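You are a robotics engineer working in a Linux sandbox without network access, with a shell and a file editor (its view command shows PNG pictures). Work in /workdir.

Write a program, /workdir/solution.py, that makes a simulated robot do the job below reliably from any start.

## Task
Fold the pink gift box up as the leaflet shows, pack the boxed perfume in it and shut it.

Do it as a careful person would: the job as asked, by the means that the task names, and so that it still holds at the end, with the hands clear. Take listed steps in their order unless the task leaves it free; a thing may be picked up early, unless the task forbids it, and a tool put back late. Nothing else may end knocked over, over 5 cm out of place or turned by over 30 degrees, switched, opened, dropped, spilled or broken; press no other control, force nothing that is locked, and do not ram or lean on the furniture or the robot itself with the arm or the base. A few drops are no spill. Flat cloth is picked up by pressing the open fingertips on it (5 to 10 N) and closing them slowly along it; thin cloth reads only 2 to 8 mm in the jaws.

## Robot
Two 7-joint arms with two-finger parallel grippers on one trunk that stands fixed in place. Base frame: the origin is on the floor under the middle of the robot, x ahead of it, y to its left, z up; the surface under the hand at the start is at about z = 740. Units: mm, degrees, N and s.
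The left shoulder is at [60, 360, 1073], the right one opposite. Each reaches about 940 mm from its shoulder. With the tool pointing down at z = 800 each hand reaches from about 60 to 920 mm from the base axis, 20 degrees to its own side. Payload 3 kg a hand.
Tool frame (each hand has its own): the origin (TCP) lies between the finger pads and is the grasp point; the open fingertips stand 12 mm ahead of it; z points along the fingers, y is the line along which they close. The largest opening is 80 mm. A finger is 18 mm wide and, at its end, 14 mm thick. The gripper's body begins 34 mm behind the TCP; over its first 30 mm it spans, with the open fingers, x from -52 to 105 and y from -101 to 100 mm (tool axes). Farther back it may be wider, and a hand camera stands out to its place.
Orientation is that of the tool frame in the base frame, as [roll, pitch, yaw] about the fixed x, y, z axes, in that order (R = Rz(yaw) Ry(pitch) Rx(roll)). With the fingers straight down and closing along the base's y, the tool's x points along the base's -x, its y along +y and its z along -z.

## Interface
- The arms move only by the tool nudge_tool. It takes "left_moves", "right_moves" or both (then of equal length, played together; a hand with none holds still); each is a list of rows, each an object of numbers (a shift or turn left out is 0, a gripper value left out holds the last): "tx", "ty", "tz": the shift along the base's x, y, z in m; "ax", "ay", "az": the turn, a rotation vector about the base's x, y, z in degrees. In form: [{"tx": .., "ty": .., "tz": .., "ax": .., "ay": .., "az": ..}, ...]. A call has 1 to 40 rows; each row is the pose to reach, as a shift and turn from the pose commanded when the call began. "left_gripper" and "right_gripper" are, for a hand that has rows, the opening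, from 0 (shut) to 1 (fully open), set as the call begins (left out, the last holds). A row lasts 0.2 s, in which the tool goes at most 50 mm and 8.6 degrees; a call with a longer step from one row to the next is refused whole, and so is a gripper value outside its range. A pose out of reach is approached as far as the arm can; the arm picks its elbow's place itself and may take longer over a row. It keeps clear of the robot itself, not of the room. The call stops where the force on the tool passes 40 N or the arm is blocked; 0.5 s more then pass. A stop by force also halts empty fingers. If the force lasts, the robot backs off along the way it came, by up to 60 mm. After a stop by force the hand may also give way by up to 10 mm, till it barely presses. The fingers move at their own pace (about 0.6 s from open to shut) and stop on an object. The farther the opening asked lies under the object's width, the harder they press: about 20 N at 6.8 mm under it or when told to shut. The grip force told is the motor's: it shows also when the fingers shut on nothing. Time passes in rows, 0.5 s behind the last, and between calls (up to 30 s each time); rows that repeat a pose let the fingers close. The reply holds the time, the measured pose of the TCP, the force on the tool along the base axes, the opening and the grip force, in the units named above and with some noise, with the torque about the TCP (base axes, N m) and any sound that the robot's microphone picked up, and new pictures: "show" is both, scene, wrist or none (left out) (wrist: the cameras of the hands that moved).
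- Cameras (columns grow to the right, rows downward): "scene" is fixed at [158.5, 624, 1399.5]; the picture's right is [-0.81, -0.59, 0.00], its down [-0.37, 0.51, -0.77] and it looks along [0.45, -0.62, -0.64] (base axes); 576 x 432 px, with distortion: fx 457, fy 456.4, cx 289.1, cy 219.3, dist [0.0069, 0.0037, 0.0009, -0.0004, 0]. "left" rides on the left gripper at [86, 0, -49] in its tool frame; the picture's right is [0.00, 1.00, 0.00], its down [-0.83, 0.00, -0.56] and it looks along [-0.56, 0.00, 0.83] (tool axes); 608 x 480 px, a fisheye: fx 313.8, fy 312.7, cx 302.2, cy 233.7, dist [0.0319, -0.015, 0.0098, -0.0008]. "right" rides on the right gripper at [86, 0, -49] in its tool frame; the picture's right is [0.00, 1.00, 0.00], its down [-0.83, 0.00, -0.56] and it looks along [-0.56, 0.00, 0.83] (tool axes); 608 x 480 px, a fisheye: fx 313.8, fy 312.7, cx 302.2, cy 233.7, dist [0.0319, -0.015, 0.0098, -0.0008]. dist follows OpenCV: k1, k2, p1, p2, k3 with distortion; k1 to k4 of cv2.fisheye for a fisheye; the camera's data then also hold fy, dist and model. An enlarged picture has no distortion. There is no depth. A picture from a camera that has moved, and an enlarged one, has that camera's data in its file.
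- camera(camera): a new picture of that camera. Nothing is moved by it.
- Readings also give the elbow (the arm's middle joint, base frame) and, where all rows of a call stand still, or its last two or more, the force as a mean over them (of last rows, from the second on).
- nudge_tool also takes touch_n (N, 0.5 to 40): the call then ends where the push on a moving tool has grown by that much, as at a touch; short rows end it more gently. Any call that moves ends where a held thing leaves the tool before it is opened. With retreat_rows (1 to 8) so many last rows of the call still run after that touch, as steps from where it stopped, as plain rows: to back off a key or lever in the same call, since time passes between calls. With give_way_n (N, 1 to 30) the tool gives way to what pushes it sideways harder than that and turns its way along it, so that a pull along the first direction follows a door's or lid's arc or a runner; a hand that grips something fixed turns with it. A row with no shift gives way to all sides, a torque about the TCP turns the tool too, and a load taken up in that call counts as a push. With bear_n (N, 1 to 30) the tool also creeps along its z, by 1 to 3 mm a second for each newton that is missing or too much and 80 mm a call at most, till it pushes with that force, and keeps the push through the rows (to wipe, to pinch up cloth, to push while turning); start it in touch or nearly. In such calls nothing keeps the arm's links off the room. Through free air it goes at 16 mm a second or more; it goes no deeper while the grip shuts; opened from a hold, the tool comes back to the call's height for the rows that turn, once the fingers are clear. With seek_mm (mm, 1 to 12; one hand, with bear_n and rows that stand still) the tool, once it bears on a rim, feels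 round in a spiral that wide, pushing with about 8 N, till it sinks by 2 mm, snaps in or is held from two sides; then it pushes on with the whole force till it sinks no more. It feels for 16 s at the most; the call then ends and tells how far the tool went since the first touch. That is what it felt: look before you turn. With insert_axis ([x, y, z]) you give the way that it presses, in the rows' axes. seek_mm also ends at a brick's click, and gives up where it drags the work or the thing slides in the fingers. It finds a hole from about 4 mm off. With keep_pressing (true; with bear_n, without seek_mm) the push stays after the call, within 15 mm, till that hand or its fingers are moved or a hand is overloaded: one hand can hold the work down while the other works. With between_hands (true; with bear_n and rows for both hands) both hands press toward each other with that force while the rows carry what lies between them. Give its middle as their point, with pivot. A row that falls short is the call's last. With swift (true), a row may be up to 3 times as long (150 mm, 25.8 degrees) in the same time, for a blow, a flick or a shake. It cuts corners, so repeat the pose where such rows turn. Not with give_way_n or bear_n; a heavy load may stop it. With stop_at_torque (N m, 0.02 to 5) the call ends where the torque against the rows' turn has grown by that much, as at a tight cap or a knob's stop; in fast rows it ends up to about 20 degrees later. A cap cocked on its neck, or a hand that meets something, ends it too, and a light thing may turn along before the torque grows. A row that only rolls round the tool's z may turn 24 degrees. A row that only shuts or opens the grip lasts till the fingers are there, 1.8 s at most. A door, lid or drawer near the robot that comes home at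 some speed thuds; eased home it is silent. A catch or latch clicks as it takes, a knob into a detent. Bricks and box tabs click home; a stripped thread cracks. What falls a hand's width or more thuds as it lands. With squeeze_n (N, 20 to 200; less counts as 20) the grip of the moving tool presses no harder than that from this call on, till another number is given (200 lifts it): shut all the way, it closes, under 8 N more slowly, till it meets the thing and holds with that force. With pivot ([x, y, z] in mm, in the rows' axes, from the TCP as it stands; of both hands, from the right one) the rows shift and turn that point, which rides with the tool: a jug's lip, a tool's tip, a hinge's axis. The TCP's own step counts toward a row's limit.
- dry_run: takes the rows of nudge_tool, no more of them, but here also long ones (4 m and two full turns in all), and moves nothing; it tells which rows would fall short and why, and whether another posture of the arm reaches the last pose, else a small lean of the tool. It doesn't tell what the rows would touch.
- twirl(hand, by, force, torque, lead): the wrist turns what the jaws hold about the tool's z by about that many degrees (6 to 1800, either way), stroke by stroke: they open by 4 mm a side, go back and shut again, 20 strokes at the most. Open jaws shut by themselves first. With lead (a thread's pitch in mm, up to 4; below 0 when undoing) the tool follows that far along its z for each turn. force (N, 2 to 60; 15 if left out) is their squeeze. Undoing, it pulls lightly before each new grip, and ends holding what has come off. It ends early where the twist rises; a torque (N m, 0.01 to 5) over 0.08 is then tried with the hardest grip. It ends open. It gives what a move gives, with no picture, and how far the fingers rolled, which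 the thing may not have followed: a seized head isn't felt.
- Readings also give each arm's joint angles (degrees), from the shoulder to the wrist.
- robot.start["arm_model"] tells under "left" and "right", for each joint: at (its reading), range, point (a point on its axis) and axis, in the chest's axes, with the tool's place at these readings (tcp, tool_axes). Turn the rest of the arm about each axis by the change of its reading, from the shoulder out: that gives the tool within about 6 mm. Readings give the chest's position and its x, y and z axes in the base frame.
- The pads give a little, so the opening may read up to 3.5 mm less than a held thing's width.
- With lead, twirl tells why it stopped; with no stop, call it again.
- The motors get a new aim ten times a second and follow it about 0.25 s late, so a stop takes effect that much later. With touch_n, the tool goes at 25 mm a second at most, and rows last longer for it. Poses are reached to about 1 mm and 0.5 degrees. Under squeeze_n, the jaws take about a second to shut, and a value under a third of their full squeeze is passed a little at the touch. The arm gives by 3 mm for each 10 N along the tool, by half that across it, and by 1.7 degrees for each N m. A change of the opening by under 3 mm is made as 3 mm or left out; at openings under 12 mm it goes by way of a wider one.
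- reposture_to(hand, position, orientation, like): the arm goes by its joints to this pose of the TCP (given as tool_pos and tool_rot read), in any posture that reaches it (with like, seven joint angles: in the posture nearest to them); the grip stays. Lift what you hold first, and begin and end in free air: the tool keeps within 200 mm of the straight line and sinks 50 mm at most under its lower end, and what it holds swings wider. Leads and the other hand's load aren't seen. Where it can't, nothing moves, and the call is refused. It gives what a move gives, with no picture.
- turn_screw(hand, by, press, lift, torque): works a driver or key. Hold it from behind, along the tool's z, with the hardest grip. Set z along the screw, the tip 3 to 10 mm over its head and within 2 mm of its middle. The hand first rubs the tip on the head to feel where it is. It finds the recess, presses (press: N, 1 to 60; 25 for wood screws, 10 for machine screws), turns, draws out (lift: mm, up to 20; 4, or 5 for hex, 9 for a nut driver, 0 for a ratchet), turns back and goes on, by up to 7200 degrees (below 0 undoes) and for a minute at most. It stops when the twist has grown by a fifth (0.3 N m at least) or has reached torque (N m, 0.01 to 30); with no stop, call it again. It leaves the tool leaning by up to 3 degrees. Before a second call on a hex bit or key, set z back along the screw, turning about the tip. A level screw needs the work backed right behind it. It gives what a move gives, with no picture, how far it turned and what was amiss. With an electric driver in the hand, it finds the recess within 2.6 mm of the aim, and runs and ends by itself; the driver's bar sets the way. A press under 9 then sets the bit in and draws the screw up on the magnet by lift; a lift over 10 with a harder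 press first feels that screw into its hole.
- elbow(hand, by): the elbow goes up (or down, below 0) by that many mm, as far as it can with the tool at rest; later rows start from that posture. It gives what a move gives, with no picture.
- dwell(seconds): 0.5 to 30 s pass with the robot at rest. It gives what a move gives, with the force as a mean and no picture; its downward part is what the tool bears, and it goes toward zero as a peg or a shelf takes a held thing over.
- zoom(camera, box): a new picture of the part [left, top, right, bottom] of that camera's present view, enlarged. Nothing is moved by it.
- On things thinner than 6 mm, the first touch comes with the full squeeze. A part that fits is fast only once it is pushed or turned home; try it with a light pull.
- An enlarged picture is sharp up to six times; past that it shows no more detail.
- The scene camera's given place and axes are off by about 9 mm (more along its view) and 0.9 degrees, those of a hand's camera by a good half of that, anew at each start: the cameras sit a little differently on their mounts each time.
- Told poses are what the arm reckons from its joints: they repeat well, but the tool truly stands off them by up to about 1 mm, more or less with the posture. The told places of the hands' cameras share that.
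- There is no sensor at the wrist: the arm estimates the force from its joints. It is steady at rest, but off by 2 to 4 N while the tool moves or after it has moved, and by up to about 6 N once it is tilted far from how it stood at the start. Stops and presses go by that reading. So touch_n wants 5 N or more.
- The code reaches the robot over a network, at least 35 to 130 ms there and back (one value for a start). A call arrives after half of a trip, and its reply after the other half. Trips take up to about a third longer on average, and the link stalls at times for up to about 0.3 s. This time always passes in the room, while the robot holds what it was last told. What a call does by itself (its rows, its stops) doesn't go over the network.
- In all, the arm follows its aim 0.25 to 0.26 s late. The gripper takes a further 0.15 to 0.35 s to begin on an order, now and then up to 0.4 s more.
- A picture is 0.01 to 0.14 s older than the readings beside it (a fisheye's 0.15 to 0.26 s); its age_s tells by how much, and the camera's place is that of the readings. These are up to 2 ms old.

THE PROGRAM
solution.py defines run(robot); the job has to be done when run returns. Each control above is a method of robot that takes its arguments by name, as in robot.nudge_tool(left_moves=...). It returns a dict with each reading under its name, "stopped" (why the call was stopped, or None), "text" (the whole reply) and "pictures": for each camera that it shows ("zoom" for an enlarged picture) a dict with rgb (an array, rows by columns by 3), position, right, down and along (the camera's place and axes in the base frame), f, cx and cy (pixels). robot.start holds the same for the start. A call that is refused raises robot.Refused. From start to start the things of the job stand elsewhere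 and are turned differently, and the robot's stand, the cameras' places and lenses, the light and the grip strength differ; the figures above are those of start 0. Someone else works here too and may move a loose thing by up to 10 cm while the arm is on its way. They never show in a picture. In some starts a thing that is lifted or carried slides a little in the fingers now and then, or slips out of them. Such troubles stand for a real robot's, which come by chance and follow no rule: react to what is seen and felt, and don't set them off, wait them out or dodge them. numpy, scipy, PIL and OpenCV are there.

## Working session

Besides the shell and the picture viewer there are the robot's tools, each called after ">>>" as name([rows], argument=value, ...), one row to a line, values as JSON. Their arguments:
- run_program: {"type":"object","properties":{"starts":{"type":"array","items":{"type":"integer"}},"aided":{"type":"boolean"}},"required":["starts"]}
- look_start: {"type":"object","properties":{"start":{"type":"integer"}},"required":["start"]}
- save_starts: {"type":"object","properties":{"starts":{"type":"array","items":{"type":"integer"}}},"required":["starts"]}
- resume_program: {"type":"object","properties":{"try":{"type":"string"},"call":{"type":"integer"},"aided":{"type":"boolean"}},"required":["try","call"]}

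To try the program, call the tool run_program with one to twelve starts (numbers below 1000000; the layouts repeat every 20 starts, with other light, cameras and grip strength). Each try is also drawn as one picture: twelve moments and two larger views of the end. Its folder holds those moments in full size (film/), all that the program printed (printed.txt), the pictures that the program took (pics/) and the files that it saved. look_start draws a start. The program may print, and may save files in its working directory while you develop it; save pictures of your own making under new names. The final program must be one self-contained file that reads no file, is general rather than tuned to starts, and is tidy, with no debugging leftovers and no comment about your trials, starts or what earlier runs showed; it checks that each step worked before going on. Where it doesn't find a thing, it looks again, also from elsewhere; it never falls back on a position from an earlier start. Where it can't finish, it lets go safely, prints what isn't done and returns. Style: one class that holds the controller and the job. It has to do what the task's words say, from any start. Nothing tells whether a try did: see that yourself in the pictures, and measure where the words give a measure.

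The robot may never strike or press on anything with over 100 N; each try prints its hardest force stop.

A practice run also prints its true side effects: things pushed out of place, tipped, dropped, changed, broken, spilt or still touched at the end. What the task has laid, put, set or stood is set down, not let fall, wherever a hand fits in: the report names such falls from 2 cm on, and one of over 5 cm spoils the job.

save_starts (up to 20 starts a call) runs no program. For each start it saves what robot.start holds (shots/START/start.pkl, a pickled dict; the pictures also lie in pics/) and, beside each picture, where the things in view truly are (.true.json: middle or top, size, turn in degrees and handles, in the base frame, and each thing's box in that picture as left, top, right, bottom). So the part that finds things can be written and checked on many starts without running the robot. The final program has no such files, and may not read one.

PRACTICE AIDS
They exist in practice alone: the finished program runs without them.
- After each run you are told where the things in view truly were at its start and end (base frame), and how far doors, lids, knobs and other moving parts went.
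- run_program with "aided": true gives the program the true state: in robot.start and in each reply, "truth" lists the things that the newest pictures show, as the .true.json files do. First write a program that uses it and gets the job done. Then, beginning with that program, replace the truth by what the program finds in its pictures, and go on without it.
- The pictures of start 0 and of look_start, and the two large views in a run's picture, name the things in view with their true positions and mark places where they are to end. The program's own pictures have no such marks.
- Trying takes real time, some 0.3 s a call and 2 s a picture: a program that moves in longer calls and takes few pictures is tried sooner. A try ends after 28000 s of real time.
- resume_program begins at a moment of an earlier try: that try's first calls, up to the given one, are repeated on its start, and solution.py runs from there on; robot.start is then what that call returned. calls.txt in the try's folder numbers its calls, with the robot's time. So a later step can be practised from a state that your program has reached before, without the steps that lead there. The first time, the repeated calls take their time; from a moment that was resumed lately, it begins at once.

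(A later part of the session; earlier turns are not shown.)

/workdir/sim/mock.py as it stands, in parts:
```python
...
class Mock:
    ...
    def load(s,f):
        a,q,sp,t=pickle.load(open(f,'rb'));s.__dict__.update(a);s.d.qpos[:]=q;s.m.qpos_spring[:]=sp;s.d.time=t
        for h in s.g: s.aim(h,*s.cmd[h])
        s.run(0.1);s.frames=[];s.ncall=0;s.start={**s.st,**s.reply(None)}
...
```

>>> run_program(starts=[6,9,1], aided=true)

```text
start 6: the program ran to its end; ended at 135 s after 94 calls; force stops 2, the hardest at 40 N; side effects: none; picture: runs/041_start6/film.png
truly, at the start (base frame, mm): pink gift box middle [367.0, 229.0, 741.0], turned -74.0 degrees; boxed perfume middle [421.0, -158.0, 756.0], turned -41.0 degrees; pink gift box inside top [371.0, 230.0, 743.0], turned -74.0 degrees; pink gift box left lid wing middle [499.0, 368.0, 741.0], turned to 0.0 degrees (shut 90.0, open 0.0); pink gift box right inner wall middle [417.0, 54.0, 741.0], turned to 0.0 degrees (shut 90.0, open 0.0); pink gift box left back ear middle [416.0, 356.0, 741.0], turned to 0.0 degrees (shut 90.0, open 0.0); pink gift box right wall top middle [409.0, 85.0, 741.0], turned to 0.0 degrees (shut 90.0, open 0.0); pink gift box left inner wall middle [318.0, 403.0, 741.0], turned to 0.0 degrees (shut 90.0, open 0.0); pink gift box right outer wall middle [400.0, 116.0, 741.0], turned to -0.0 degrees (shut 90.0, open 0.0); pink gift box left wall top middle [326.0, 373.0, 741.0], turned to 0.0 degrees (shut 90.0, open 0.0); pink gift box lid middle [526.0, 274.0, 741.0], turned to -0.0 degrees (shut 90.0, open 0.0); pink gift box tuck flap middle [600.0, 295.0, 741.0], turned to -0.0 degrees (shut 90.0, open 0.0); pink gift box right back ear middle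 [476.0, 147.0, 741.0], turned to 0.0 degrees (shut 90.0, open 0.0); pink gift box left outer wall middle [335.0, 342.0, 741.0], turned to -0.0 degrees (shut 90.0, open 0.0); pink gift box back wall middle [447.0, 252.0, 741.0], turned to -0.0 degrees (shut 90.0, open 0.0); pink gift box right front ear middle [319.0, 102.0, 741.0], turned to -0.0 degrees (shut 90.0, open 0.0)
truly, at the end (base frame, mm): pink gift box middle [412.0, 69.0, 741.0], turned -84.0 degrees; boxed perfume middle [460.0, -296.0, 756.0], turned -90.0 degrees; pink gift box inside top [416.0, 69.0, 743.0], turned -84.0 degrees; pink gift box left inner wall middle [392.0, 249.0, 742.0], turned to -0.0 degrees (shut 90.0, open 0.0); pink gift box right inner wall middle [432.0, -112.0, 742.0], turned to -0.0 degrees (shut 90.0, open 0.0); pink gift box left wall top middle [395.0, 218.0, 742.0], turned to -0.0 degrees (shut 90.0, open 0.0); pink gift box right wall top middle [429.0, -80.0, 742.0], turned to 0.0 degrees (shut 90.0, open 0.0); pink gift box left outer wall middle [399.0, 186.0, 742.0], turned to 0.0 degrees (shut 90.0, open 0.0); pink gift box right outer wall middle [425.0, -48.0, 742.0], turned to 0.1 degrees (shut 90.0, open 0.0); pink gift box left front ear middle [319.0, 168.0, 742.0], turned to 0.0 degrees (shut 90.0, open 0.0); pink gift box right front ear middle [343.0, -48.0, 742.0], turned to 0.0 degrees (shut 90.0, open 0.0); pink gift box left back ear middle [481.0, 186.0, 742.0], turned to 0.1 degrees (shut 90.0, open 0.0); pink gift box right back ear middle [505.0, -30.0, 742.0], turned to 0.0 degrees (shut 90.0, open 0.0); pink gift box front wall middle [330.0, 60.0, 742.0], turned to 0.1 degrees (shut 90.0, open 0.0); pink gift box right lid wing middle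 [587.0, -10.0, 742.0], turned to 0.0 degrees (shut 90.0, open 0.0); pink gift box left lid wing middle [565.0, 185.0, 742.0], turned to 0.0 degrees (shut 90.0, open 0.0)
truly, parts that move: pink gift box left lid wing turns from 90 (shut) to 0 (open) degrees: 0 at the start, 0 to 0 on the way, 0 at the end; pink gift box right inner wall turns from 90 (shut) to 0 (open) degrees: 0 at the start, 0 to 0 on the way, -0 at the end; pink gift box left back ear turns from 90 (shut) to 0 (open) degrees: 0 at the start, 0 to 0.1 on the way, 0.1 at the end; pink gift box right wall top turns from 90 (shut) to 0 (open) degrees: 0 at the start, 0 to 0 on the way, 0 at the end; pink gift box left inner wall turns from 90 (shut) to 0 (open) degrees: 0 at the start, 0 to 0 on the way, -0 at the end; pink gift box right outer wall turns from 90 (shut) to 0 (open) degrees: -0 at the start, -0 to 0.1 on the way, 0.1 at the end; pink gift box left wall top turns from 90 (shut) to 0 (open) degrees: 0 at the start, 0 to 0 on the way, -0 at the end; pink gift box lid turns from 90 (shut) to 0 (open) degrees: -0 at the start, -0 to -0 on the way, 0 at the end
FAILED square_blank 0 call 68
Broken off: stopped in row 8 (right hand): the force on the tool passed its limit at 40 N (the readings are from after the stop); the commanded pose is now the measured one
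FAILED square_blank 1 call 82
Broken off: stopped in row 8 (right hand): the force on the tool passed its limit at 40 N (the readings are from after the stop); the commanded pose is now the measured one
FAILED square_blank 2 call 94
Not done: lay the blank square; lift the walls off the table; bring the box to the work place; fold the front wall up; fold the back wall up; fold the left back ear in; fold the left front ear in; fold the right back ear in; fold the right front ear in; lock the right wall; lock the left wall; fold the left lid wing; fold the right lid wing; fold the tuck flap; pack the perfume; shut the lid

start 9: the program ran to its end; ended at 555 s after 313 calls; force stops 1, the hardest at 40 N; side effects: none; picture: runs/041_start9/film.png
truly, at the start (base frame, mm): pink gift box middle [587.0, 192.0, 741.0], turned -88.0 degrees; boxed perfume middle [520.0, -167.0, 756.0], turned 61.0 degrees; pink gift box inside top [591.0, 192.0, 743.0], turned -88.0 degrees; pink gift box left inner wall middle [579.0, 374.0, 741.0], turned to 0.0 degrees (shut 90.0, open 0.0); pink gift box left wall top middle [581.0, 342.0, 741.0], turned to 0.0 degrees (shut 90.0, open 0.0); pink gift box left outer wall middle [582.0, 309.0, 741.0], turned to -0.0 degrees (shut 90.0, open 0.0); pink gift box left back ear middle [664.0, 304.0, 741.0], turned to 0.0 degrees (shut 90.0, open 0.0); pink gift box left front ear middle [501.0, 297.0, 741.0], turned to -0.0 degrees (shut 90.0, open 0.0); pink gift box right inner wall middle [595.0, 11.0, 741.0], turned to 0.0 degrees (shut 90.0, open 0.0); pink gift box left lid wing middle [748.0, 297.0, 741.0], turned to 0.0 degrees (shut 90.0, open 0.0); pink gift box right wall top middle [594.0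, 42.0, 741.0], turned to 0.0 degrees (shut 90.0, open 0.0); pink gift box back wall middle [670.0, 196.0, 741.0], turned to -0.0 degrees (shut 90.0, open 0.0); pink gift box front wall middle [505.0, 189.0, 741.0], turned to 0.0 degrees (shut 90.0, open 0.0); pink gift box right outer wall middle [592.0, 75.0, 741.0], turned to -0.0 degrees (shut 90.0, open 0.0); pink gift box right front ear middle [510.0, 80.0, 741.0], turned to -0.0 degrees (shut 90.0, open 0.0); pink gift box lid middle [752.0, 199.0, 741.0], turned to -0.0 degrees (shut 90.0, open 0.0)
truly, at the end (base frame, mm): pink gift box middle [555.0, 75.0, 742.0], turned -91.0 degrees; pink gift box right wall top middle [555.0, -10.0, 800.0], turned to 87.8 degrees (shut 90.0, open 0.0); pink gift box left wall top middle [556.0, 160.0, 799.0], turned to 94.9 degrees (shut 90.0, open 0.0); pink gift box right lid wing middle [555.0, -1.0, 782.0], turned to 92.4 degrees (shut 90.0, open 0.0); pink gift box right outer wall middle [555.0, -14.0, 771.0], turned to 89.5 degrees (shut 90.0, open 0.0); pink gift box left outer wall middle [556.0, 163.0, 771.0], turned to 89.5 degrees (shut 90.0, open 0.0); pink gift box left lid wing middle [557.0, 151.0, 782.0], turned to 93.2 degrees (shut 90.0, open 0.0); pink gift box lid middle [558.0, 75.0, 803.0], turned to 87.0 degrees (shut 90.0, open 0.0); pink gift box tuck flap middle [505.0, 75.0, 781.0], turned to 92.2 degrees (shut 90.0, open 0.0); pink gift box front wall middle [501.0, 75.0, 770.0], turned to 90.0 degrees (shut 90.0, open 0.0); pink gift box back wall middle [610.0, 74.0, 771.0], turned to 89.3 degrees (shut 90.0, open 0.0)
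truly, parts that move: pink gift box left inner wall turns from 90 (shut) to 0 (open) degrees: 0 at the start, 0 to 103.8 on the way, 84.4 at the end; pink gift box left wall top turns from 90 (shut) to 0 (open) degrees: 0 at the start, -0.2 to 99.2 on the way, 94.9 at the end; pink gift box left outer wall turns from 90 (shut) to 0 (open) degrees: -0 at the start, -0.1 to 90.4 on the way, 89.5 at the end; pink gift box left back ear turns from 90 (shut) to 0 (open) degrees: 0 at the start, -19.9 to 142.1 on the way, 89.5 at the end; pink gift box left front ear turns from 90 (shut) to 0 (open) degrees: -0 at the start, -16.7 to 145.4 on the way, 89.5 at the end; pink gift box right inner wall turns from 90 (shut) to 0 (open) degrees: 0 at the start, 0 to 113.5 on the way, 91.5 at the end; pink gift box left lid wing turns from 90 (shut) to 0 (open) degrees: 0 at the start, -0.1 to 161.8 on the way, 93.2 at the end; pink gift box right wall top turns from 90 (shut) to 0 (open) degrees: 0 at the start, -0.2 to 89 on the way, 87.8 at the end
Broken off: stopped in row 5 (right hand): the force on the tool passed its limit at 40 N (the readings are from after the stop); the commanded pose is now the measured one
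FAILED square_blank 0 call 30
The perfume is packed and the box is shut.

start 1: the program ran to its end; ended at 580 s after 325 calls; force stops 1, the hardest at 60 N; side effects: none; picture: runs/041_start1/film.png
truly, at the start (base frame, mm): pink gift box middle [476.0, 267.0, 741.0], turned -88.0 degrees; boxed perfume middle [526.0, -37.0, 756.0], turned -68.0 degrees; pink gift box inside top [480.0, 267.0, 743.0], turned -88.0 degrees; pink gift box left inner wall middle [470.0, 448.0, 741.0], turned to 0.0 degrees (shut 90.0, open 0.0); pink gift box left wall top middle [471.0, 417.0, 741.0], turned to 0.0 degrees (shut 90.0, open 0.0); pink gift box left outer wall middle [472.0, 384.0, 741.0], turned to -0.0 degrees (shut 90.0, open 0.0); pink gift box left front ear middle [391.0, 373.0, 741.0], turned to -0.0 degrees (shut 90.0, open 0.0); pink gift box left back ear middle [554.0, 378.0, 741.0], turned to 0.0 degrees (shut 90.0, open 0.0); pink gift box left lid wing middle [638.0, 370.0, 741.0], turned to 0.0 degrees (shut 90.0, open 0.0); pink gift box front wall middle [393.0, 265.0, 741.0], turned to 0.0 degrees (shut 90.0, open 0.0); pink gift box right inner wall middle [481.0, 85.0, 741.0], turned to 0.0 degrees (shut 90.0, open 0.0); pink gift box back wall middle [559.0, 269.0, 741.0], turned to -0.0 degrees (shut 90.0, open 0.0); pink gift box right wall top middle [480.0, 117.0, 741.0], turned to 0.0 degrees (shut 90.0, open 0.0); pink gift box right back ear middle [560.0, 161.0, 741.0], turned to 0.0 degrees (shut 90.0, open 0.0); pink gift box right outer wall middle [479.0, 149.0, 741.0], turned to -0.0 degrees (shut 90.0, open 0.0); pink gift box right lid wing middle [643.0, 174.0, 741.0], turned to 0.0 degrees (shut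 90.0, open 0.0)
truly, at the end (base frame, mm): pink gift box right wall top middle [492.0, -7.0, 800.0], turned to 87.4 degrees (shut 90.0, open 0.0); pink gift box left wall top middle [494.0, 163.0, 799.0], turned to 95.1 degrees (shut 90.0, open 0.0); pink gift box right outer wall middle [492.0, -11.0, 771.0], turned to 89.5 degrees (shut 90.0, open 0.0); pink gift box right lid wing middle [493.0, 2.0, 776.0], turned to 93.5 degrees (shut 90.0, open 0.0); pink gift box right inner wall middle [492.0, -4.0, 771.0], turned to 91.9 degrees (shut 90.0, open 0.0); pink gift box left outer wall middle [494.0, 166.0, 771.0], turned to 89.5 degrees (shut 90.0, open 0.0); pink gift box left inner wall middle [494.0, 159.0, 770.0], turned to 84.3 degrees (shut 90.0, open 0.0); pink gift box left lid wing middle [495.0, 153.0, 777.0], turned to 94.0 degrees (shut 90.0, open 0.0); pink gift box lid middle [494.0, 78.0, 798.0], turned to 91.5 degrees (shut 90.0, open 0.0); pink gift box front wall middle [439.0, 79.0, 770.0], turned to 89.9 degrees (shut 90.0, open 0.0); pink gift box back wall middle [546.0, 77.0, 771.0], turned to 90.5 degrees (shut 90.0, open 0.0); blue lead middle [687.0, -390.0, 742.0]; gift box leaflet middle [900.0, 245.0, 873.0], turned -96.0 degrees
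truly, parts that move: pink gift box left inner wall turns from 90 (shut) to 0 (open) degrees: 0 at the start, 0 to 108.8 on the way, 84.3 at the end; pink gift box left wall top turns from 90 (shut) to 0 (open) degrees: 0 at the start, -0.2 to 99 on the way, 95.1 at the end; pink gift box left outer wall turns from 90 (shut) to 0 (open) degrees: -0 at the start, -0 to 90.4 on the way, 89.5 at the end; pink gift box left front ear turns from 90 (shut) to 0 (open) degrees: -0 at the start, -17.1 to 145.8 on the way, 89.5 at the end; pink gift box left back ear turns from 90 (shut) to 0 (open) degrees: 0 at the start, -17.9 to 143.9 on the way, 89.5 at the end; pink gift box left lid wing turns from 90 (shut) to 0 (open) degrees: 0 at the start, -0.2 to 164.9 on the way, 94 at the end; pink gift box front wall turns from 90 (shut) to 0 (open) degrees: 0 at the start, 0 to 144.3 on the way, 89.9 at the end; pink gift box right inner wall turns from 90 (shut) to 0 (open) degrees: 0 at the start, 0 to 118.5 on the way, 91.9 at the end
Broken off: stopped in row 5 (right hand): the force on the tool passed its limit at 60 N (the readings are from after the stop); the commanded pose is now the measured one
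FAILED pack_perfume 0 call 279
The perfume is packed and the box is shut.
```

View /workdir/runs/041_start9/film.png

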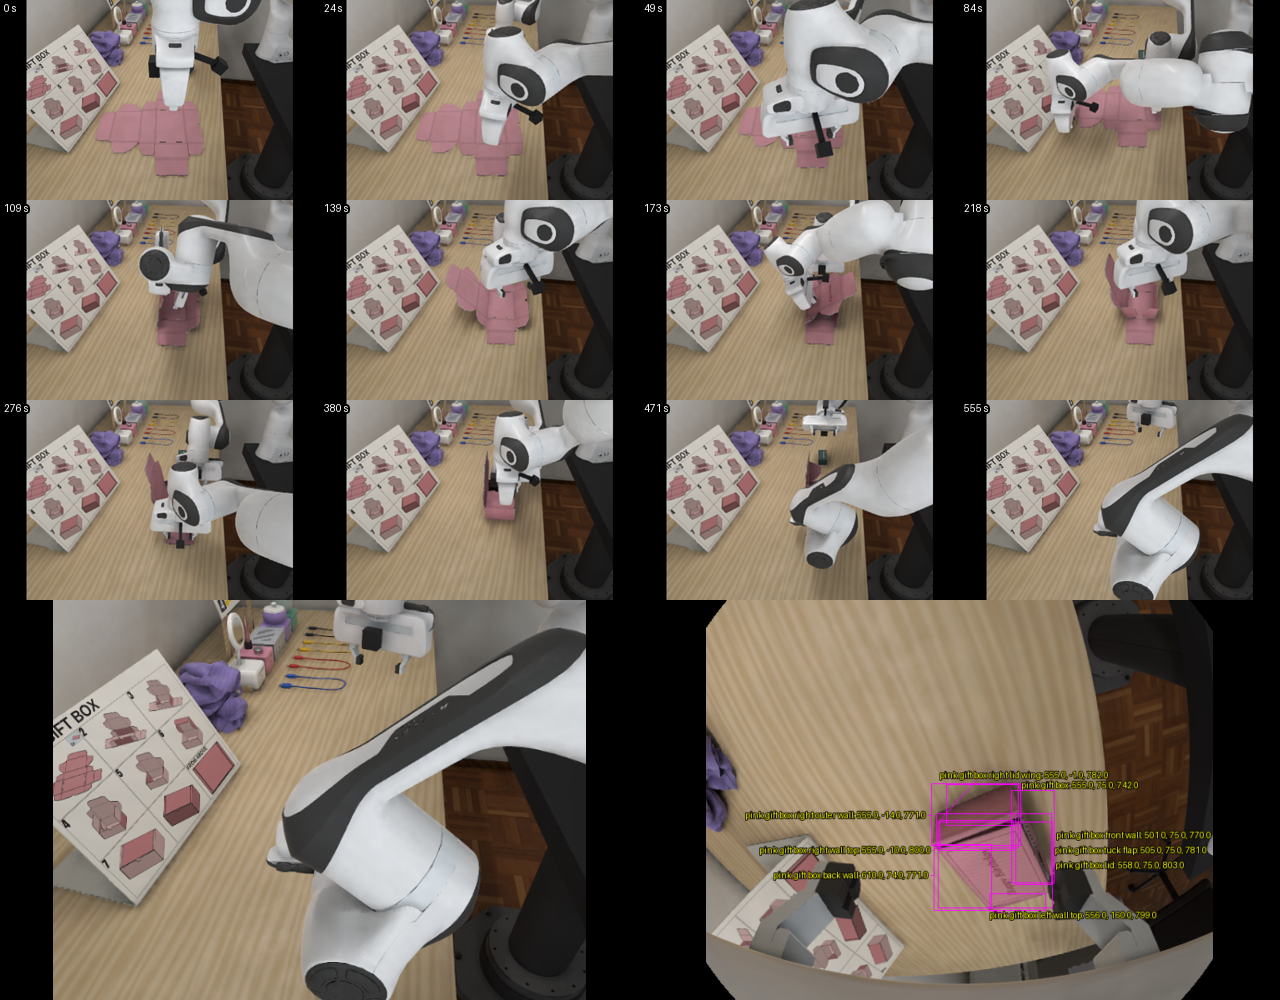

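```bash
cd /workdir; sed -n '/## shut_lid/,$p' runs/041_start9/log.txt | cut -c1-170; sed -n '/## pack_perfume 0/,$p' runs/041_start1/log.txt | cut -c1-190
```

```text
## shut_lid 0
[293] raise_lid:493 t=520 L F=1,1,18 R p=-1,166,116 o=40 F=2,-1,1 | LID=-56 TUCK=73 lt=95 rt=88 li=85 lw=93 rw=92 | d=0,0,0
[294] raise_lid:494 t=523 L F=0,0,18 R p=0,3,134 o=40 F=-0,4,4 | LID=45 TUCK=73 lt=95 rt=88 li=85 lw=110 rw=92 | d=0,-0,-0
[295] raise_lid:495 t=526 L p=-91,-7,71 o=59 F=0,0,21 R p=0,2,134 o=40 F=-0,2,5 | LID=46 TUCK=73 lt=95 rt=88 li=85 lw=106 rw=92 | d=0,-0,-0
[296] raise_lid:496 t=528 L F=1,2,20 R p=1,74,234 o=40 F=-0,-2,1 | LID=8 TUCK=73 lt=95 rt=88 li=85 lw=95 rw=92 | d=0,-0,-0
[297] stand_by:767 t=530 L F=1,2,20 R p=199,-20,233 o=80 F=-0,-2,1 | LID=7 TUCK=73 lt=95 rt=88 li=85 lw=95 rw=92 | d=0,-0,-0
[299] tuck_lid:507 t=532 L F=1,1,20 R p=-0,23,158 o=80 F=1,-1,2 | LID=7 TUCK=73 lt=95 rt=88 li=85 lw=96 rw=92 | d=-0,0,0
[300] tuck_lid:508 t=534 L F=1,0,21 R p=0,-57,128 o=80 F=1,1,5 | LID=52 TUCK=73 lt=95 rt=88 li=85 lw=104 rw=92 | d=0,-1,-1
[301] tuck_lid:509 t=536 L F=1,1,21 R p=0,-40,128 o=46 F=0,-0,2 | LID=50 TUCK=73 lt=95 rt=88 li=85 lw=100 rw=92 | d=0,-1,-1
[302] tuck_lid:510 t=538 L F=1,1,21 R p=-0,-29,111 o=46 F=2,-1,3 | LID=50 TUCK=102 lt=95 rt=88 li=85 lw=99 rw=92 | d=0,-1,-1
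[303] tuck_lid:511 t=541 L F=1,1,22 R p=-0,-34,83 o=41 F=3,-1,5 | LID=68 TUCK=115 lt=95 rt=88 li=85 lw=97 rw=92 | d=0,-1,-1
[304] tuck_lid:512 t=542 L F=2,3,20 R p=0,-36,93 o=40 F=1,2,3 STOP stopped in row 4 (right hand): the held thing left the tool; the comma | LID=71 TUCK=103 lt=95 rt=88 li
[305] tuck_lid:514 t=544 L F=3,7,19 R p=-1,-17,77 o=42 F=2,-11,8 | B=85 TUCK=87 lt=95 rt=88 li=84 lw=94 rw=92 | d=-2,7,3
[306] tuck_lid:515 t=546 L F=2,6,19 R p=-2,-18,75 o=41 F=4,-12,13 bear=15 | B=86 TUCK=88 lt=95 rt=88 li=84 lw=94 rw=92 | d=-2,7,3
[307] tuck_lid:516 t=548 L F=2,4,19 R p=1,-13,192 o=40 F=2,-2,2 | B=87 lt=95 rt=88 li=84 lw=94 rw=92 | d=-2,7,3
[308] release:590 t=549 L p=-162,-8,125 o=59 F=2,3,2 | LID=87 TUCK=92 lt=95 rt=88 li=84 lw=93 rw=92 | d=-2,7,3
[309] stand_by:767 t=550 L p=-252,0,202 o=80 F=1,2,2 | LID=87 TUCK=92 lt=95 rt=88 li=84 lw=93 rw=92 | d=-2,7,3
[310] stand_by:767 t=552 R p=201,-20,232 o=80 F=-1,0,0 | LID=87 lt=95 rt=88 li=84 lw=93 rw=92 | d=-2,7,3
[311] shut_lid:483 t=555 L p=-253,0,202 o=80 F=0,2,1 R p=200,-20,231 o=80 F=0,-0,-0 | LID=87 lt=95 rt=88 li=84 lw=93 rw=92 | d=-2,7,3
   q l -55,30,40,122,53,79,38 sw=19 r -56,51,93,128,-57,70,4 sw=53 place 555,75,-90
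## pack_perfume 0
[271] grasp_perfume:603 t=499 L F=2,-1,21 R p=370,46,141 o=76 F=0,-1,0 | LID=-55 TUCK=74 lt=95 rt=87 li=85 ri=92 lw=94 | d=0,1,0
[273] grasp_perfume:608 t=501 L F=2,2,2 R p=369,47,43 o=76 F=-1,-1,4 STOP stopped in row 5 (right hand):  at 60 N  | LID=-55 TUCK=74 lt=95 rt=87 li=85 ri=92 lw=94 | d=-1,1,0
[274] let_go:621 t=503 L F=1,1,3 R p=369,47,43 o=80 F=-0,-1,0 | LID=-55 TUCK=74 lt=95 rt=87 li=85 ri=92 lw=94 | d=-1,1,0
[275] let_go:623 t=506 L F=1,1,3 R p=369,49,270 o=80 F=0,-0,-1 | LID=-55 TUCK=74 lt=95 rt=87 li=85 ri=92 lw=94 | d=-1,1,0
[276] stand_by:767 t=508 L F=1,0,3 R p=202,-20,231 o=80 F=0,-1,-1 | LID=-55 TUCK=74 lt=95 rt=87 li=85 ri=92 lw=94 | d=-1,1,0
[277] stand_by:771 t=509 L p=-91,-8,72 o=58 F=1,-0,3 R p=201,-20,231 o=80 F=0,-1,-1 by=-5 q=-58,-47,83,136,53,65,-73 | LID=-55 TUCK=74 lt=95 rt=87 li=85 ri=92 lw=94 | d=-1,1,0
[278] release:590 t=510 L p=-161,-8,131 o=58 F=2,-0,-1 | LID=-55 TUCK=74 lt=95 rt=87 li=85 lw=94 rw=94 | d=-1,1,0
[279] stand_by:767 t=512 L p=-252,1,202 o=80 F=2,0,-2 | TUCK=74 lt=95 rt=87 li=85 ri=92 lw=94 rw=94 | d=-1,1,0
   q l -84,33,64,137,47,68,39 sw=29 r -58,-47,83,136,53,65,-73 sw=-48 place 493,76,-90
## FAILED
## pack_perfume 1
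[280] stand_by:771 t=512 R p=201,-20,232 o=80 F=-0,-0,0 by=-5 q=-58,-47,83,136,53,65,-73 | TUCK=74 lt=95 rt=87 li=85 ri=92 lw=94 rw=94 | d=-1,1,0
[283] hold_rim:573 t=514 L p=-94,-9,80 o=58 F=2,0,-1 | LID=-55 TUCK=74 lt=95 rt=87 li=85 ri=92 lw=94 | d=-0,0,-0
[284] hold_rim:575 t=516 L p=-93,-8,72 o=58 F=3,1,7 | LID=-55 TUCK=74 lt=95 rt=87 li=85 ri=92 lw=94 | d=-0,0,-0
[285] hold_rim:576 t=517 L p=-92,-7,72 o=58 F=4,1,19 bear=20 | LID=-55 TUCK=73 lt=95 rt=87 li=85 ri=92 lw=94 | d=-0,0,0 tilt=1
[286] stand_by:771 t=518 L p=-92,-7,72 o=58 F=4,1,19 R p=202,-22,232 o=80 F=1,-1,-1 by=-5 q=-58,-47,83,136,53,65,-73 | LID=-55 TUCK=73 lt=95 rt=87 li=85 ri=92 lw=94 | d=-0,0,0 tilt=1
[288] grasp_perfume:603 t=520 L F=4,1,19 R p=371,43,141 o=76 F=0,-1,0 | LID=-55 TUCK=73 lt=95 rt=87 li=85 ri=92 lw=94 | d=0,0,0 tilt=1
[290] grasp_perfume:603 t=521 L F=4,1,20 R p=342,-7,142 o=76 F=1,-0,-0 | LID=-55 TUCK=73 lt=95 rt=87 li=85 ri=92 lw=94 | d=0,0,0 tilt=1
[292] grasp_perfume:608 t=523 L F=4,0,19 R p=342,-6,27 o=76 F=0,-0,-0 | LID=-55 TUCK=73 lt=95 rt=87 li=85 ri=92 lw=94 | d=-0,-0,-0 tilt=1
[293] grasp_perfume:609 t=526 L F=4,0,19 R p=342,-6,28 o=45 F=-0,-1,3 | LID=-55 TUCK=73 lt=95 rt=87 li=85 ri=92 lw=94 | d=-0,-0,-0 tilt=1
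[294] pack_perfume:465 t=531 L F=4,1,21 R p=-0,2,99 o=45 F=-1,-1,-1 | LID=-55 lt=95 rt=87 li=85 ri=92 lw=94 rw=94 | d=-0,-0,-0 tilt=1
[295] pack_perfume:465 t=532 L F=4,1,21 R p=-1,3,53 o=45 F=-0,-1,-1 | LID=-59 lt=95 rt=87 li=85 ri=92 | d=-0,-0,-0 tilt=1
[296] pack_perfume:467 t=534 L F=5,1,20 R p=0,3,31 o=45 F=-0,2,1 | LID=-83 lt=95 rt=87 li=85 ri=92 | d=-0,-0,-0
[297] pack_perfume:468 t=535 L F=5,2,20 R p=-1,2,31 o=55 F=-1,-3,1 | B=88 LID=-80 lt=95 rt=87 li=85 ri=92 | d=-1,0,0
[298] pack_perfume:469 t=538 L F=5,1,20 R p=-1,-19,142 o=56 F=1,0,-0 | LID=-55 lt=95 rt=87 li=85 ri=92 lw=94 rw=94 | d=-1,-0,-0
[299] stand_by:767 t=539 L F=5,2,19 R p=90,-20,231 o=80 F=0,-2,-1 | LID=-55 lt=95 rt=87 li=85 ri=92 lw=94 rw=94 | d=-1,0,-0
[300] stand_by:771 t=540 L p=-91,-7,72 o=58 F=3,1,20 R p=90,-20,232 o=80 F=1,-1,-0 by=-31 q=-61,-48,92,123,53,67,-60 | LID=-55 lt=95 rt=87 li=85 ri=92 lw=94 rw=94 | d=-1,-0,-0
   q l -58,57,55,137,56,40,25 sw=47 r -61,-48,92,123,53,67,-60 sw=-49 place 494,78,-90
## shut_lid 0
[303] raise_lid:493 t=543 L F=4,1,20 R p=0,167,116 o=40 F=-0,0,-0 | LID=-55 TUCK=73 lt=95 rt=87 li=85 ri=92 lw=94 rw=94 | d=0,0,0
[304] raise_lid:494 t=547 L F=4,1,19 R p=-0,1,135 o=40 F=-0,1,4 | LID=45 TUCK=73 lt=95 rt=87 li=84 ri=92 lw=109 rw=94 | d=0,0,0
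[305] raise_lid:495 t=549 L p=-91,-8,72 o=58 F=4,1,20 R p=-1,2,134 o=40 F=1,1,2 | LID=45 TUCK=73 lt=95 rt=87 li=84 ri=92 lw=106 rw=94 | d=0,0,0
[306] raise_lid:496 t=551 L F=4,0,21 R p=-1,74,234 o=40 F=1,-0,-1 | LID=7 TUCK=73 lt=95 rt=87 li=84 ri=92 lw=94 rw=94 | d=0,0,0
[307] stand_by:767 t=553 L F=4,1,20 R p=200,-20,232 o=80 F=0,-1,-0 | LID=7 TUCK=73 lt=95 rt=87 li=84 ri=92 lw=94 rw=94 | d=0,0,0
[308] stand_by:771 t=554 L p=-91,-8,72 o=58 F=4,0,20 R p=200,-20,232 o=80 F=-1,-0,-0 by=-14 q=-58,-47,83,135,54,66,-73 | LID=7 TUCK=73 lt=95 rt=87 li=84 ri=92 lw=94 rw=94 | d=0,0,0
[310] tuck_lid:507 t=556 L F=4,0,20 R p=0,23,159 o=80 F=1,-1,0 | LID=7 TUCK=73 lt=95 rt=87 li=84 ri=92 lw=94 rw=94 | d=0,0,0
[311] tuck_lid:508 t=558 L F=4,-0,19 R p=1,-57,128 o=80 F=1,3,1 | LID=51 TUCK=73 lt=95 rt=87 li=84 lw=104 rw=94 | d=0,-1,-1
[312] tuck_lid:509 t=560 L F=4,-0,19 R p=0,-40,128 o=50 F=-0,-0,-0 | LID=49 TUCK=73 lt=95 rt=87 li=84 lw=99 rw=94 | d=0,-1,-1
[313] tuck_lid:510 t=561 L F=4,-1,20 R p=-0,-28,111 o=47 F=0,-2,4 | LID=49 TUCK=103 lt=95 rt=87 li=84 ri=92 lw=98 rw=94 | d=0,-1,-1
[314] tuck_lid:511 t=564 L F=4,-0,19 R p=-0,-33,83 o=39 F=-1,-1,2 | LID=69 TUCK=119 lt=95 rt=87 li=84 lw=95 rw=94 | d=0,-1,-1
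[315] tuck_lid:512 t=567 L F=4,-0,20 R p=0,-9,89 o=41 F=-0,-2,1 | LID=76 TUCK=100 lt=95 rt=87 li=84 ri=92 lw=104 rw=94 | d=0,-1,-1
[316] tuck_lid:514 t=568 L F=5,3,22 R p=0,-13,77 o=41 F=-0,0,1 | LID=87 TUCK=92 lt=95 rt=87 li=84 ri=92 lw=100 rw=94 | d=0,-1,-1
[317] tuck_lid:515 t=571 L F=4,1,19 R p=1,-14,71 o=40 F=2,-5,15 bear=15 | TUCK=88 lt=95 rt=87 li=84 ri=92 lw=94 rw=94 | d=0,-1,-1
[318] tuck_lid:516 t=572 L F=3,1,20 R p=1,-14,185 o=41 F=0,-1,0 | TUCK=88 lt=95 rt=87 li=84 ri=92 lw=94 rw=94 | d=0,-1,-1
[319] release:590 t=573 L p=-162,-8,126 o=58 F=2,-1,-1 | TUCK=88 lt=95 rt=87 li=84 ri=92 lw=94 rw=94 | d=0,-1,-1
[320] stand_by:767 t=575 L p=-252,1,203 o=80 F=2,-0,-1 | TUCK=88 lt=95 rt=87 li=84 ri=92 lw=94 rw=94 | d=0,-1,-1
[321] stand_by:767 t=577 R p=200,-20,231 o=80 F=-0,-0,-1 | lt=95 rt=87 li=84 ri=92 lw=94 rw=94 | d=0,-1,-1
[322] stand_by:771 t=578 R p=200,-20,231 o=80 F=-0,1,-0 by=-10 q=-59,-48,83,135,54,66,-73 | lt=95 rt=87 li=84 ri=92 lw=94 rw=94 | d=0,-1,-1
[323] shut_lid:483 t=580 L p=-252,1,203 o=80 F=2,-0,0 R p=200,-20,231 o=80 F=-0,1,-0 | lt=95 rt=87 li=84 ri=92 lw=94 rw=94 | d=0,-1,-1
   q l -83,32,63,137,48,70,38 sw=28 r -59,-48,83,135,54,66,-73 sw=-50 place 493,78,-91
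```

```bash
cd /workdir && python - <<'E'
import pickle,glob
for d in ['runs/041_start1','runs/041_start9','runs/041_start6','runs/039_start13','runs/039_start0','runs/039_start17']:
    R=pickle.load(open(d+'/looks.pkl','rb'));last=None;o=d
    for r in R:
        t=r['truth'].get('boxed perfume')
        c=t and (tuple(t['centre'][:2]),t['yaw'])
        if (t and c!=last) or r['kind']=='perfume': o+=f"\n   {r['shots'][0]['n']} {r['kind']} {r['step']} {c}"
        if t: last=c
    print(o)
E
sed -n '/## square_blank 0/,/## square_blank 2/p' runs/041_start6/log.txt | grep -v "square_blank:15" | cut -c1-250 | head -36;  sed -n '/## square_blank 0/,/## lift_walls/p' runs/041_start9/log.txt | grep -v "square_blank:15" | cut -c1-250
```

```text
runs/041_start1
   2 survey survey ((526.0, -37.0), -68.0)
   13 perfume park_perfume ((526.0, -37.0), -68.0)
   20 perfume park_perfume ((536.0, -294.0), -90.0)
   272 perfume pack_perfume ((536.0, -294.0), -90.0)
   281 look pack_perfume ((488.0, -265.0), -88.0)
   289 perfume pack_perfume ((488.0, -265.0), -88.0)
   291 perfume pack_perfume ((488.0, -265.0), -88.0)
   301 look pack_perfume ((498.0, 78.0), -90.0)
   302 perfume pack_perfume ((498.0, 78.0), -90.0)
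   309 look shut_lid ((497.0, 78.0), -90.0)
   324 look shut_lid ((496.0, 78.0), -91.0)
runs/041_start9
   2 survey survey ((520.0, -167.0), 61.0)
   13 perfume park_perfume ((520.0, -167.0), 61.0)
   20 perfume park_perfume ((531.0, -294.0), 90.0)
   282 perfume pack_perfume ((531.0, -294.0), 90.0)
   291 look pack_perfume ((551.0, 73.0), 87.0)
   292 perfume pack_perfume ((551.0, 73.0), 87.0)
   298 look shut_lid ((551.0, 73.0), 86.0)
   312 look shut_lid ((558.0, 74.0), 89.0)
runs/041_start6
   2 survey survey ((421.0, -158.0), -41.0)
   13 perfume park_perfume ((421.0, -158.0), -41.0)
   20 perfume park_perfume ((460.0, -296.0), -90.0)
runs/039_start13
   2 survey survey ((418.0, -208.0), -101.0)
   11 perfume park_perfume ((418.0, -208.0), -101.0)
   18 perfume park_perfume ((461.0, -296.0), -90.0)
runs/039_start0
   2 survey survey ((581.0, -165.0), 160.0)
   11 perfume park_perfume ((581.0, -165.0), 160.0)
   18 perfume park_perfume ((592.0, -296.0), -90.0)
runs/039_start17
   2 survey survey ((672.0, -133.0), 69.0)
   11 perfume park_perfume ((672.0, -133.0), 69.0)
   18 perfume park_perfume ((682.0, -295.0), 90.0)
## square_blank 0
[22] square_blank:160 t=37 R p=-0,29,142 o=80 F=1,0,1 |  | d=0,0,0
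[25] press:523 t=39 R p=0,31,15 o=80 F=2,-2,8 |  | d=0,0,0
[26] press:524 t=41 R p=0,31,15 o=80 F=4,-4,14 bear=14 |  | d=0,0,0
[27] drag:537 t=45 R p=171,32,15 o=80 F=-4,-2,14 |  | d=129,3,-6
[28] release:593 t=47 R p=0,31,90 o=80 F=0,1,2 |  | d=-35,-9,10
[30] square_blank:160 t=50 R p=-1,29,142 o=80 F=1,0,0 |  | d=-35,-9,10
[33] press:523 t=52 R p=0,30,15 o=80 F=3,-2,9 |  | d=0,0,-0
[34] press:524 t=54 R p=0,30,15 o=80 F=5,-3,14 bear=14 |  | d=0,0,-0
[35] drag:537 t=56 R p=39,32,15 o=80 F=-1,-3,14 |  | d=20,-0,-1
[36] release:593 t=58 R p=1,30,89 o=80 F=1,-1,1 |  | d=-14,-6,9
[38] square_blank:160 t=60 R p=0,31,142 o=80 F=0,-1,1 |  | d=-14,-6,9
[41] press:523 t=63 R p=-1,30,15 o=80 F=2,-1,9 |  | d=-0,0,-0
[42] press:524 t=64 R p=-1,30,15 o=80 F=4,-3,14 bear=14 |  | d=-0,0,-0
[43] drag:537 t=67 R p=17,32,15 o=80 F=-3,-2,12 |  | d=10,-2,-1
[44] release:593 t=69 R p=-0,30,90 o=80 F=0,-0,1 |  | d=-4,-6,9
[46] square_blank:160 t=70 R p=0,30,142 o=80 F=1,-0,1 |  | d=-4,-6,9
[49] press:523 t=73 R p=-1,30,15 o=80 F=4,-2,9 |  | d=-0,0,-0
[50] press:524 t=75 R p=-1,30,15 o=80 F=6,-3,14 bear=14 |  | d=-0,0,-0
[51] drag:537 t=77 R p=6,35,15 o=80 F=-2,-1,12 |  | d=3,0,-0
[52] release:593 t=79 R p=0,30,90 o=80 F=1,0,1 |  | d=-1,-5,8
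[54] square_blank:160 t=80 R p=-1,29,143 o=80 F=0,-0,1 |  | d=-1,-5,8
[57] press:523 t=83 R p=-0,30,15 o=80 F=3,-4,13 |  | d=0,0,-0
[58] press:524 t=85 R p=-0,30,15 o=80 F=4,-4,14 bear=14 |  | d=0,0,-0
[59] drag:537 t=87 R p=4,34,15 o=80 F=1,-4,13 |  | d=1,1,-1
[60] release:593 t=89 R p=1,30,90 o=80 F=2,-1,1 |  | d=0,-4,8
[62] square_blank:160 t=90 R p=-1,30,142 o=80 F=0,-1,0 |  | d=0,-4,8
[65] press:523 t=93 R p=-0,30,15 o=80 F=4,-3,10 |  | d=0,0,0
[66] press:524 t=95 R p=-0,30,15 o=80 F=6,-4,15 bear=14 |  | d=0,0,-0
[67] drag:537 t=97 R p=2,34,15 o=80 F=-0,-2,12 |  | d=0,0,-0
[68] release:593 t=99 R p=1,30,90 o=80 F=0,-1,1 |  | d=1,-3,7
   q l -105,67,109,150,-62,79,-28 sw=67 r -6,44,55,118,-52,46,85 sw=35 place 415,70,-90
## FAILED
## square_blank 1
[69] stand_by:767 t=100 L p=-200,-20,232 o=80 F=-0,-0,0 |  | d=1,-3,7
[70] stand_by:767 t=103 R p=200,-19,232 o=80 F=0,-1,1 |  | d=1,-3,7
## square_blank 0
[22] square_blank:160 t=34 R p=0,31,142 o=80 F=1,-1,2 |  | d=-0,0,0
[25] press:523 t=36 R p=-1,30,15 o=80 F=2,-0,8 |  | d=-0,0,-0
[26] press:524 t=38 R p=-2,31,15 o=80 F=2,-2,14 bear=14 |  | d=-1,1,-0
[27] drag:537 t=40 R p=45,26,15 o=80 F=-1,-0,4 STOP stopped in row 5 (right hand):  at 40 N  |  | d=28,-3,-0
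[28] stand_by:767 t=41 L p=-200,-20,232 o=80 F=-0,-0,-0 R F=-1,-1,4 |  | d=27,-3,-0
[29] release:593 t=43 R p=46,25,95 o=80 F=2,-0,1 |  | d=27,-3,-0
[30] stand_by:767 t=46 R p=200,-19,232 o=80 F=2,-1,2 |  | d=27,-3,-0
   q l -89,59,96,130,-62,74,-24 sw=61 r -27,47,74,105,-50,68,-4 sw=46 place 587,192,-88
## FAILED
## square_blank 1
[34] square_blank:160 t=49 R p=-0,30,142 o=80 F=2,0,2 |  | d=0,-0,-0
[37] press:523 t=52 R p=-0,31,15 o=80 F=2,-4,8 |  | d=-0,1,-0
[38] press:524 t=53 R p=-0,30,15 o=80 F=3,-4,13 bear=14 |  | d=-0,1,-0
[39] drag:537 t=56 R p=92,21,15 o=80 F=-1,-1,15 |  | d=53,-6,0
[40] release:593 t=58 R p=0,30,88 o=80 F=1,-1,2 |  | d=-40,2,2
[42] square_blank:160 t=60 R p=-1,30,142 o=80 F=-1,-1,2 |  | d=-40,2,2
[46] square_blank:160 t=63 R p=0,31,142 o=80 F=3,-1,1 |  | d=0,0,0
[49] press:523 t=65 R p=-1,30,15 o=80 F=3,-3,6 |  | d=0,0,-0
[50] press:524 t=67 R p=-1,30,15 o=80 F=5,-3,13 bear=14 |  | d=-0,1,0
[51] drag:537 t=69 R p=37,27,15 o=80 F=-4,-1,11 |  | d=25,-2,-1
[52] release:593 t=71 R p=-0,30,88 o=80 F=4,1,0 |  | d=-14,0,2
[54] square_blank:160 t=73 R p=-0,29,141 o=80 F=4,-1,1 |  | d=-14,0,2
   q l -82,59,95,126,-62,76,-34 sw=62 r -0,52,50,89,-44,61,61 sw=37 place 580,84,-88
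## lift_walls 0
```

```bash
cd /workdir && for s in 1 9; do grep "^##\|   q\|by=\|asked\|drag\|TEXT" runs/041_start$s/log.txt | sed 's/ | .*d=/ d=/; s/ [LR] p=[^ ]* o=[^ ]* F=[^ ]*//g' | cut -c1-150 | awk '/^##/{printf "%s", $2; next}{print}' | head -42; done; sed -n '/## bring_to/,/## fold_front_wall/p' runs/041_start9/log.txt | cut -c1-150; python -c "
import json
print({k:[round(x) for x in v] for k,v in json.load(open('tools/poses.json')).items()})"
```

```text
survey[4] swing:786 t=7 q=-86,42,112,128,-30,86,33 asked=-86,42,112,128,-30,86,33 d=-197,-24,2
[5] swing:786 t=11 q=-68,40,105,123,-28,83,52 asked=-68,41,105,123,-29,83,53 d=-197,-24,2
   q l -92,56,90,145,-70,62,33 sw=56 r -18,48,68,115,-55,58,63 sw=44 place 476,267,-88
park_perfume   q l -92,56,90,145,-70,62,33 sw=56 r -75,49,82,136,-63,57,-40 sw=49 place 476,267,-88
square_blank[27] drag:537 t=46 d=145,-11,1
[39] drag:537 t=61 d=33,-1,-1
   q l -101,64,106,146,-62,77,-30 sw=65 r -6,42,56,110,-44,53,72 sw=34 place 469,84,-88
lift_walls   q l -97,48,109,148,-52,63,-17 sw=47 r -69,35,102,141,-42,56,-1 sw=36 place 466,80,-90
bring_to_work_place[70] drag:537 t=118 d=6,23,1
   q l -91,45,105,144,-50,62,-16 sw=45 r -66,31,97,136,-39,55,-8 sw=32 place 491,72,-89
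fold_front_wall   q l -95,43,108,146,-48,61,-17 sw=43 r -29,50,52,128,-70,40,-15 sw=38 place 494,73,-90
fold_back_wall   q l -95,41,108,146,-47,58,-18 sw=40 r -29,50,52,128,-70,39,-15 sw=38 place 492,73,-89
fold_back_ear(-1,)   q l -89,58,104,145,-60,72,-9 sw=59 r -29,49,52,128,-70,39,-15 sw=38 place 492,73,-89
fold_front_ear(-1,)   q l -88,60,104,144,-61,74,-8 sw=61 r -29,49,52,128,-70,39,-16 sw=38 place 492,73,-89
fold_back_ear(1,)[115] stand_by:771 t=218 by=-53 q=-63,46,97,135,-52,64,1 d=-0,-0,-0
   q l -66,67,67,138,-90,58,-22 sw=62 r -59,65,99,134,-65,79,9 sw=67 place 492,73,-90
fold_front_ear(1,)   q l -66,67,67,138,-90,58,-22 sw=62 r -60,59,98,134,-62,74,7 sw=62 place 493,73,-90
fold_side_wall(1,)   q l -63,76,66,142,-94,40,-16 sw=72 r -60,60,99,134,-62,75,8 sw=62 place 493,74,-90
fold_side_wall(-1,)   q l -89,55,104,144,-58,70,-12 sw=55 r -36,77,66,128,-95,37,1 sw=69 place 494,74,-91
fold_wing(-1,)[227] swing:786 t=415 q=-114,12,93,140,58,86,42 asked=-114,10,93,140,59,88,41 d=-0,-0,0
   q l -84,33,64,138,46,68,40 sw=30 r -36,76,66,128,-95,37,1 sw=69 place 493,74,-90
fold_wing(1,)[246] swing:786 t=449 q=-116,15,118,148,76,69,42 asked=-123,12,124,147,77,72,41 d=-0,-0,-0 tilt=1
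   q l -58,57,56,137,56,40,25 sw=47 r -120,-23,118,142,94,97,27 sw=-20 place 493,75,-91
fold_flap[258] swing:786 t=474 q=-88,33,118,138,-33,64,-15 asked=-90,31,119,138,-31,62,-16 d=0,1,0
[269] stand_by:771 t=497 by=-84 q=-57,-43,83,136,50,62,-70 d=-1,0,0
   q l -58,57,56,137,56,40,25 sw=47 r -57,-43,83,136,50,62,-70 sw=-45 place 493,76,-90
pack_perfume[277] stand_by:771 t=509 by=-5 q=-58,-47,83,136,53,65,-73 d=-1,1,0
   q l -84,33,64,137,47,68,39 sw=29 r -58,-47,83,136,53,65,-73 sw=-48 place 493,76,-90
FAILEDpack_perfume[280] stand_by:771 t=512 by=-5 q=-58,-47,83,136,53,65,-73 d=-1,1,0
[286] stand_by:771 t=518 by=-5 q=-58,-47,83,136,53,65,-73 d=-0,0,0 tilt=1
[300] stand_by:771 t=540 by=-31 q=-61,-48,92,123,53,67,-60 d=-1,-0,-0
   q l -58,57,55,137,56,40,25 sw=47 r -61,-48,92,123,53,67,-60 sw=-49 place 494,78,-90
shut_lid[308] stand_by:771 t=554 by=-14 q=-58,-47,83,135,54,66,-73 d=0,0,0
[322] stand_by:771 t=578 by=-10 q=-59,-48,83,135,54,66,-73 d=0,-1,-1
   q l -83,32,63,137,48,70,38 sw=28 r -59,-48,83,135,54,66,-73 sw=-50 place 493,78,-91
survey[4] swing:786 t=6 q=-86,42,112,128,-30,86,33 asked=-86,42,112,128,-30,86,33 d=-122,87,2
[5] swing:786 t=9 q=-68,40,105,123,-28,83,52 asked=-68,41,105,123,-29,84,53 d=-122,87,2
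   q l -78,54,82,132,-65,61,30 sw=53 r -15,54,65,103,-55,62,56 sw=47 place 587,192,-88
park_perfume   q l -78,54,82,132,-65,61,30 sw=53 r -76,49,83,137,-63,57,-39 sw=48 place 587,192,-88
square_blank[27] drag:537 t=40 STOP stopped in row 5 (right hand):  at 40 N  d=28,-3,-0
   q l -89,59,96,130,-62,74,-24 sw=61 r -27,47,74,105,-50,68,-4 sw=46 place 587,192,-88
FAILEDsquare_blank[39] drag:537 t=56 d=53,-6,0
[51] drag:537 t=69 d=25,-2,-1
   q l -82,59,95,126,-62,76,-34 sw=62 r -0,52,50,89,-44,61,61 sw=37 place 580,84,-88
lift_walls   q l -75,35,88,129,-43,58,-28 sw=37 r -48,33,79,122,-39,58,-11 sw=33 place 579,80,-91
bring_to_work_place[82] drag:537 t=128 d=9,-32,-1
[85] stand_by:771 t=133 by=-53 q=-58,46,92,129,-52,65,-2 d=-1,10,-2
   q l -87,35,100,139,-42,57,-23 sw=36 r -58,46,92,129,-52,65,-2 sw=48 place 545,71,-92
fold_front_wall   q l -84,32,97,136,-40,56,-27 sw=33 r -35,62,60,120,-77,52,-15 sw=52 place 548,70,-92
fold_back_wall[105] stand_by:771 t=179 by=-55 q=-80,45,96,134,-52,64,-20 d=-1,-2,1
   q l -80,45,96,134,-52,64,-20 sw=46 r -35,62,60,120,-77,52,-16 sw=52 place 546,71,-92
fold_back_ear(-1,)   q l -78,59,98,133,-62,74,-14 sw=61 r -35,62,60,120,-77,51,-16 sw=52 place 546,71,-92
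fold_front_ear(-1,)   q l -78,58,97,133,-61,74,-14 sw=60 r -35,62,60,120,-76,51,-16 sw=51 place 546,71,-92
fold_back_ear(1,)   q l -60,70,67,127,-86,60,-30 sw=62 r -56,58,94,127,-61,74,5 sw=60 place 546,71,-92
fold_front_ear(1,)   q l -60,70,67,126,-86,60,-30 sw=62 r -56,58,94,127,-62,75,5 sw=61 place 547,71,-92
fold_side_wall(1,)   q l -58,75,66,134,-84,39,-26 sw=68 r -56,57,94,127,-61,74,5 sw=59 place 548,72,-93
fold_side_wall(-1,)   q l -80,47,96,134,-54,65,-19 sw=49 r -34,77,65,121,-89,37,-4 sw=67 place 548,73,-93
fold_wing(-1,)[237] swing:786 t=417 q=-62,13,44,127,60,90,43 asked=-65,13,48,128,60,89,43 d=0,0,0
   q l -57,30,41,124,54,77,39 sw=20 r -34,76,65,121,-88,37,-4 sw=67 place 549,72,-93
fold_wing(1,)[256] swing:786 t=452 q=-94,13,96,141,78,68,43 asked=-96,10,98,141,79,70,42 d=-0,-0,-0
   q l -40,50,42,124,62,54,26 sw=33 r -63,34,66,137,68,52,35 sw=31 place 548,73,-93
fold_flap[268] swing:786 t=476 q=-79,30,107,131,-32,63,-15 asked=-80,29,108,131,-31,63,-16 d=0,0,0
[279] stand_by:771 t=499 by=-77 q=-57,45,91,128,-51,65,1 d=-0,-0,-0
   q l -40,50,42,124,62,54,27 sw=33 r -57,45,91,128,-51,65,1 sw=46 place 548,73,-93
pack_perfume   q l -40,50,42,124,62,54,26 sw=33 r -35,54,86,114,-58,73,11 sw=56 place 548,74,-93
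shut_lid   q l -55,30,40,122,53,79,38 sw=19 r -56,51,93,128,-57,70,4 sw=53 place 555,75,-90
## bring_to_work_place 0
[78] hold_panel:544 t=122 R p=191,-0,112 o=66 F=0,-1,-0 | F=29 B=47 | d=-0,-0,0
[79] press:523 t=124 R p=183,1,15 o=66 F=2,-1,11 | F=29 B=47 | d=-0,-0,0
[80] press:524 t=126 R p=183,1,15 o=66 F=6,-4,23 bear=22 | F=29 B=47 | d=-0,-0,0
[82] drag:537 t=128 R p=192,-37,15 o=65 F=-1,8,20 | F=29 B=44 | d=9,-32,-1
[83] release:593 t=130 R p=185,-0,86 o=66 F=3,-2,2 | F=29 B=44 | d=-1,10,-2
[84] stand_by:767 t=132 L p=-200,-20,233 o=80 F=-1,0,-0 R p=199,-20,231 o=80 F=2,-0,2 |  | d=-1,10,-2
[85] stand_by:771 t=133 R p=200,-20,232 o=80 F=2,-1,1 by=-53 q=-58,46,92,129,-52,65,-2 |  | d=-1,10,-2
   q l -87,35,100,139,-42,57,-23 sw=36 r -58,46,92,129,-52,65,-2 sw=48 place 545,71,-92
## fold_front_wall 0
{'0': [532, 153, -80], '1': [476, 267, -88], '2': [396, 89, -118], '3': [447, 87, -55], '4': [485, 164, -67], '5': [534, 7, -116], '6': [367, 229, -74], '7': [431, 168, -134], '8': [446, 101, -72], '9': [587, 192, -88], '10': [517, 152, -44], '11': [493, 186, -83], '12': [472, 172, -41], '13': [387, 72, -86], '14': [426, 91, -113], '15': [438, 256, -55], '16': [496, 251, -138], '17': [597, 159, -85], '18': [428, 193, -122], '19': [394, 106, -118]}
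```

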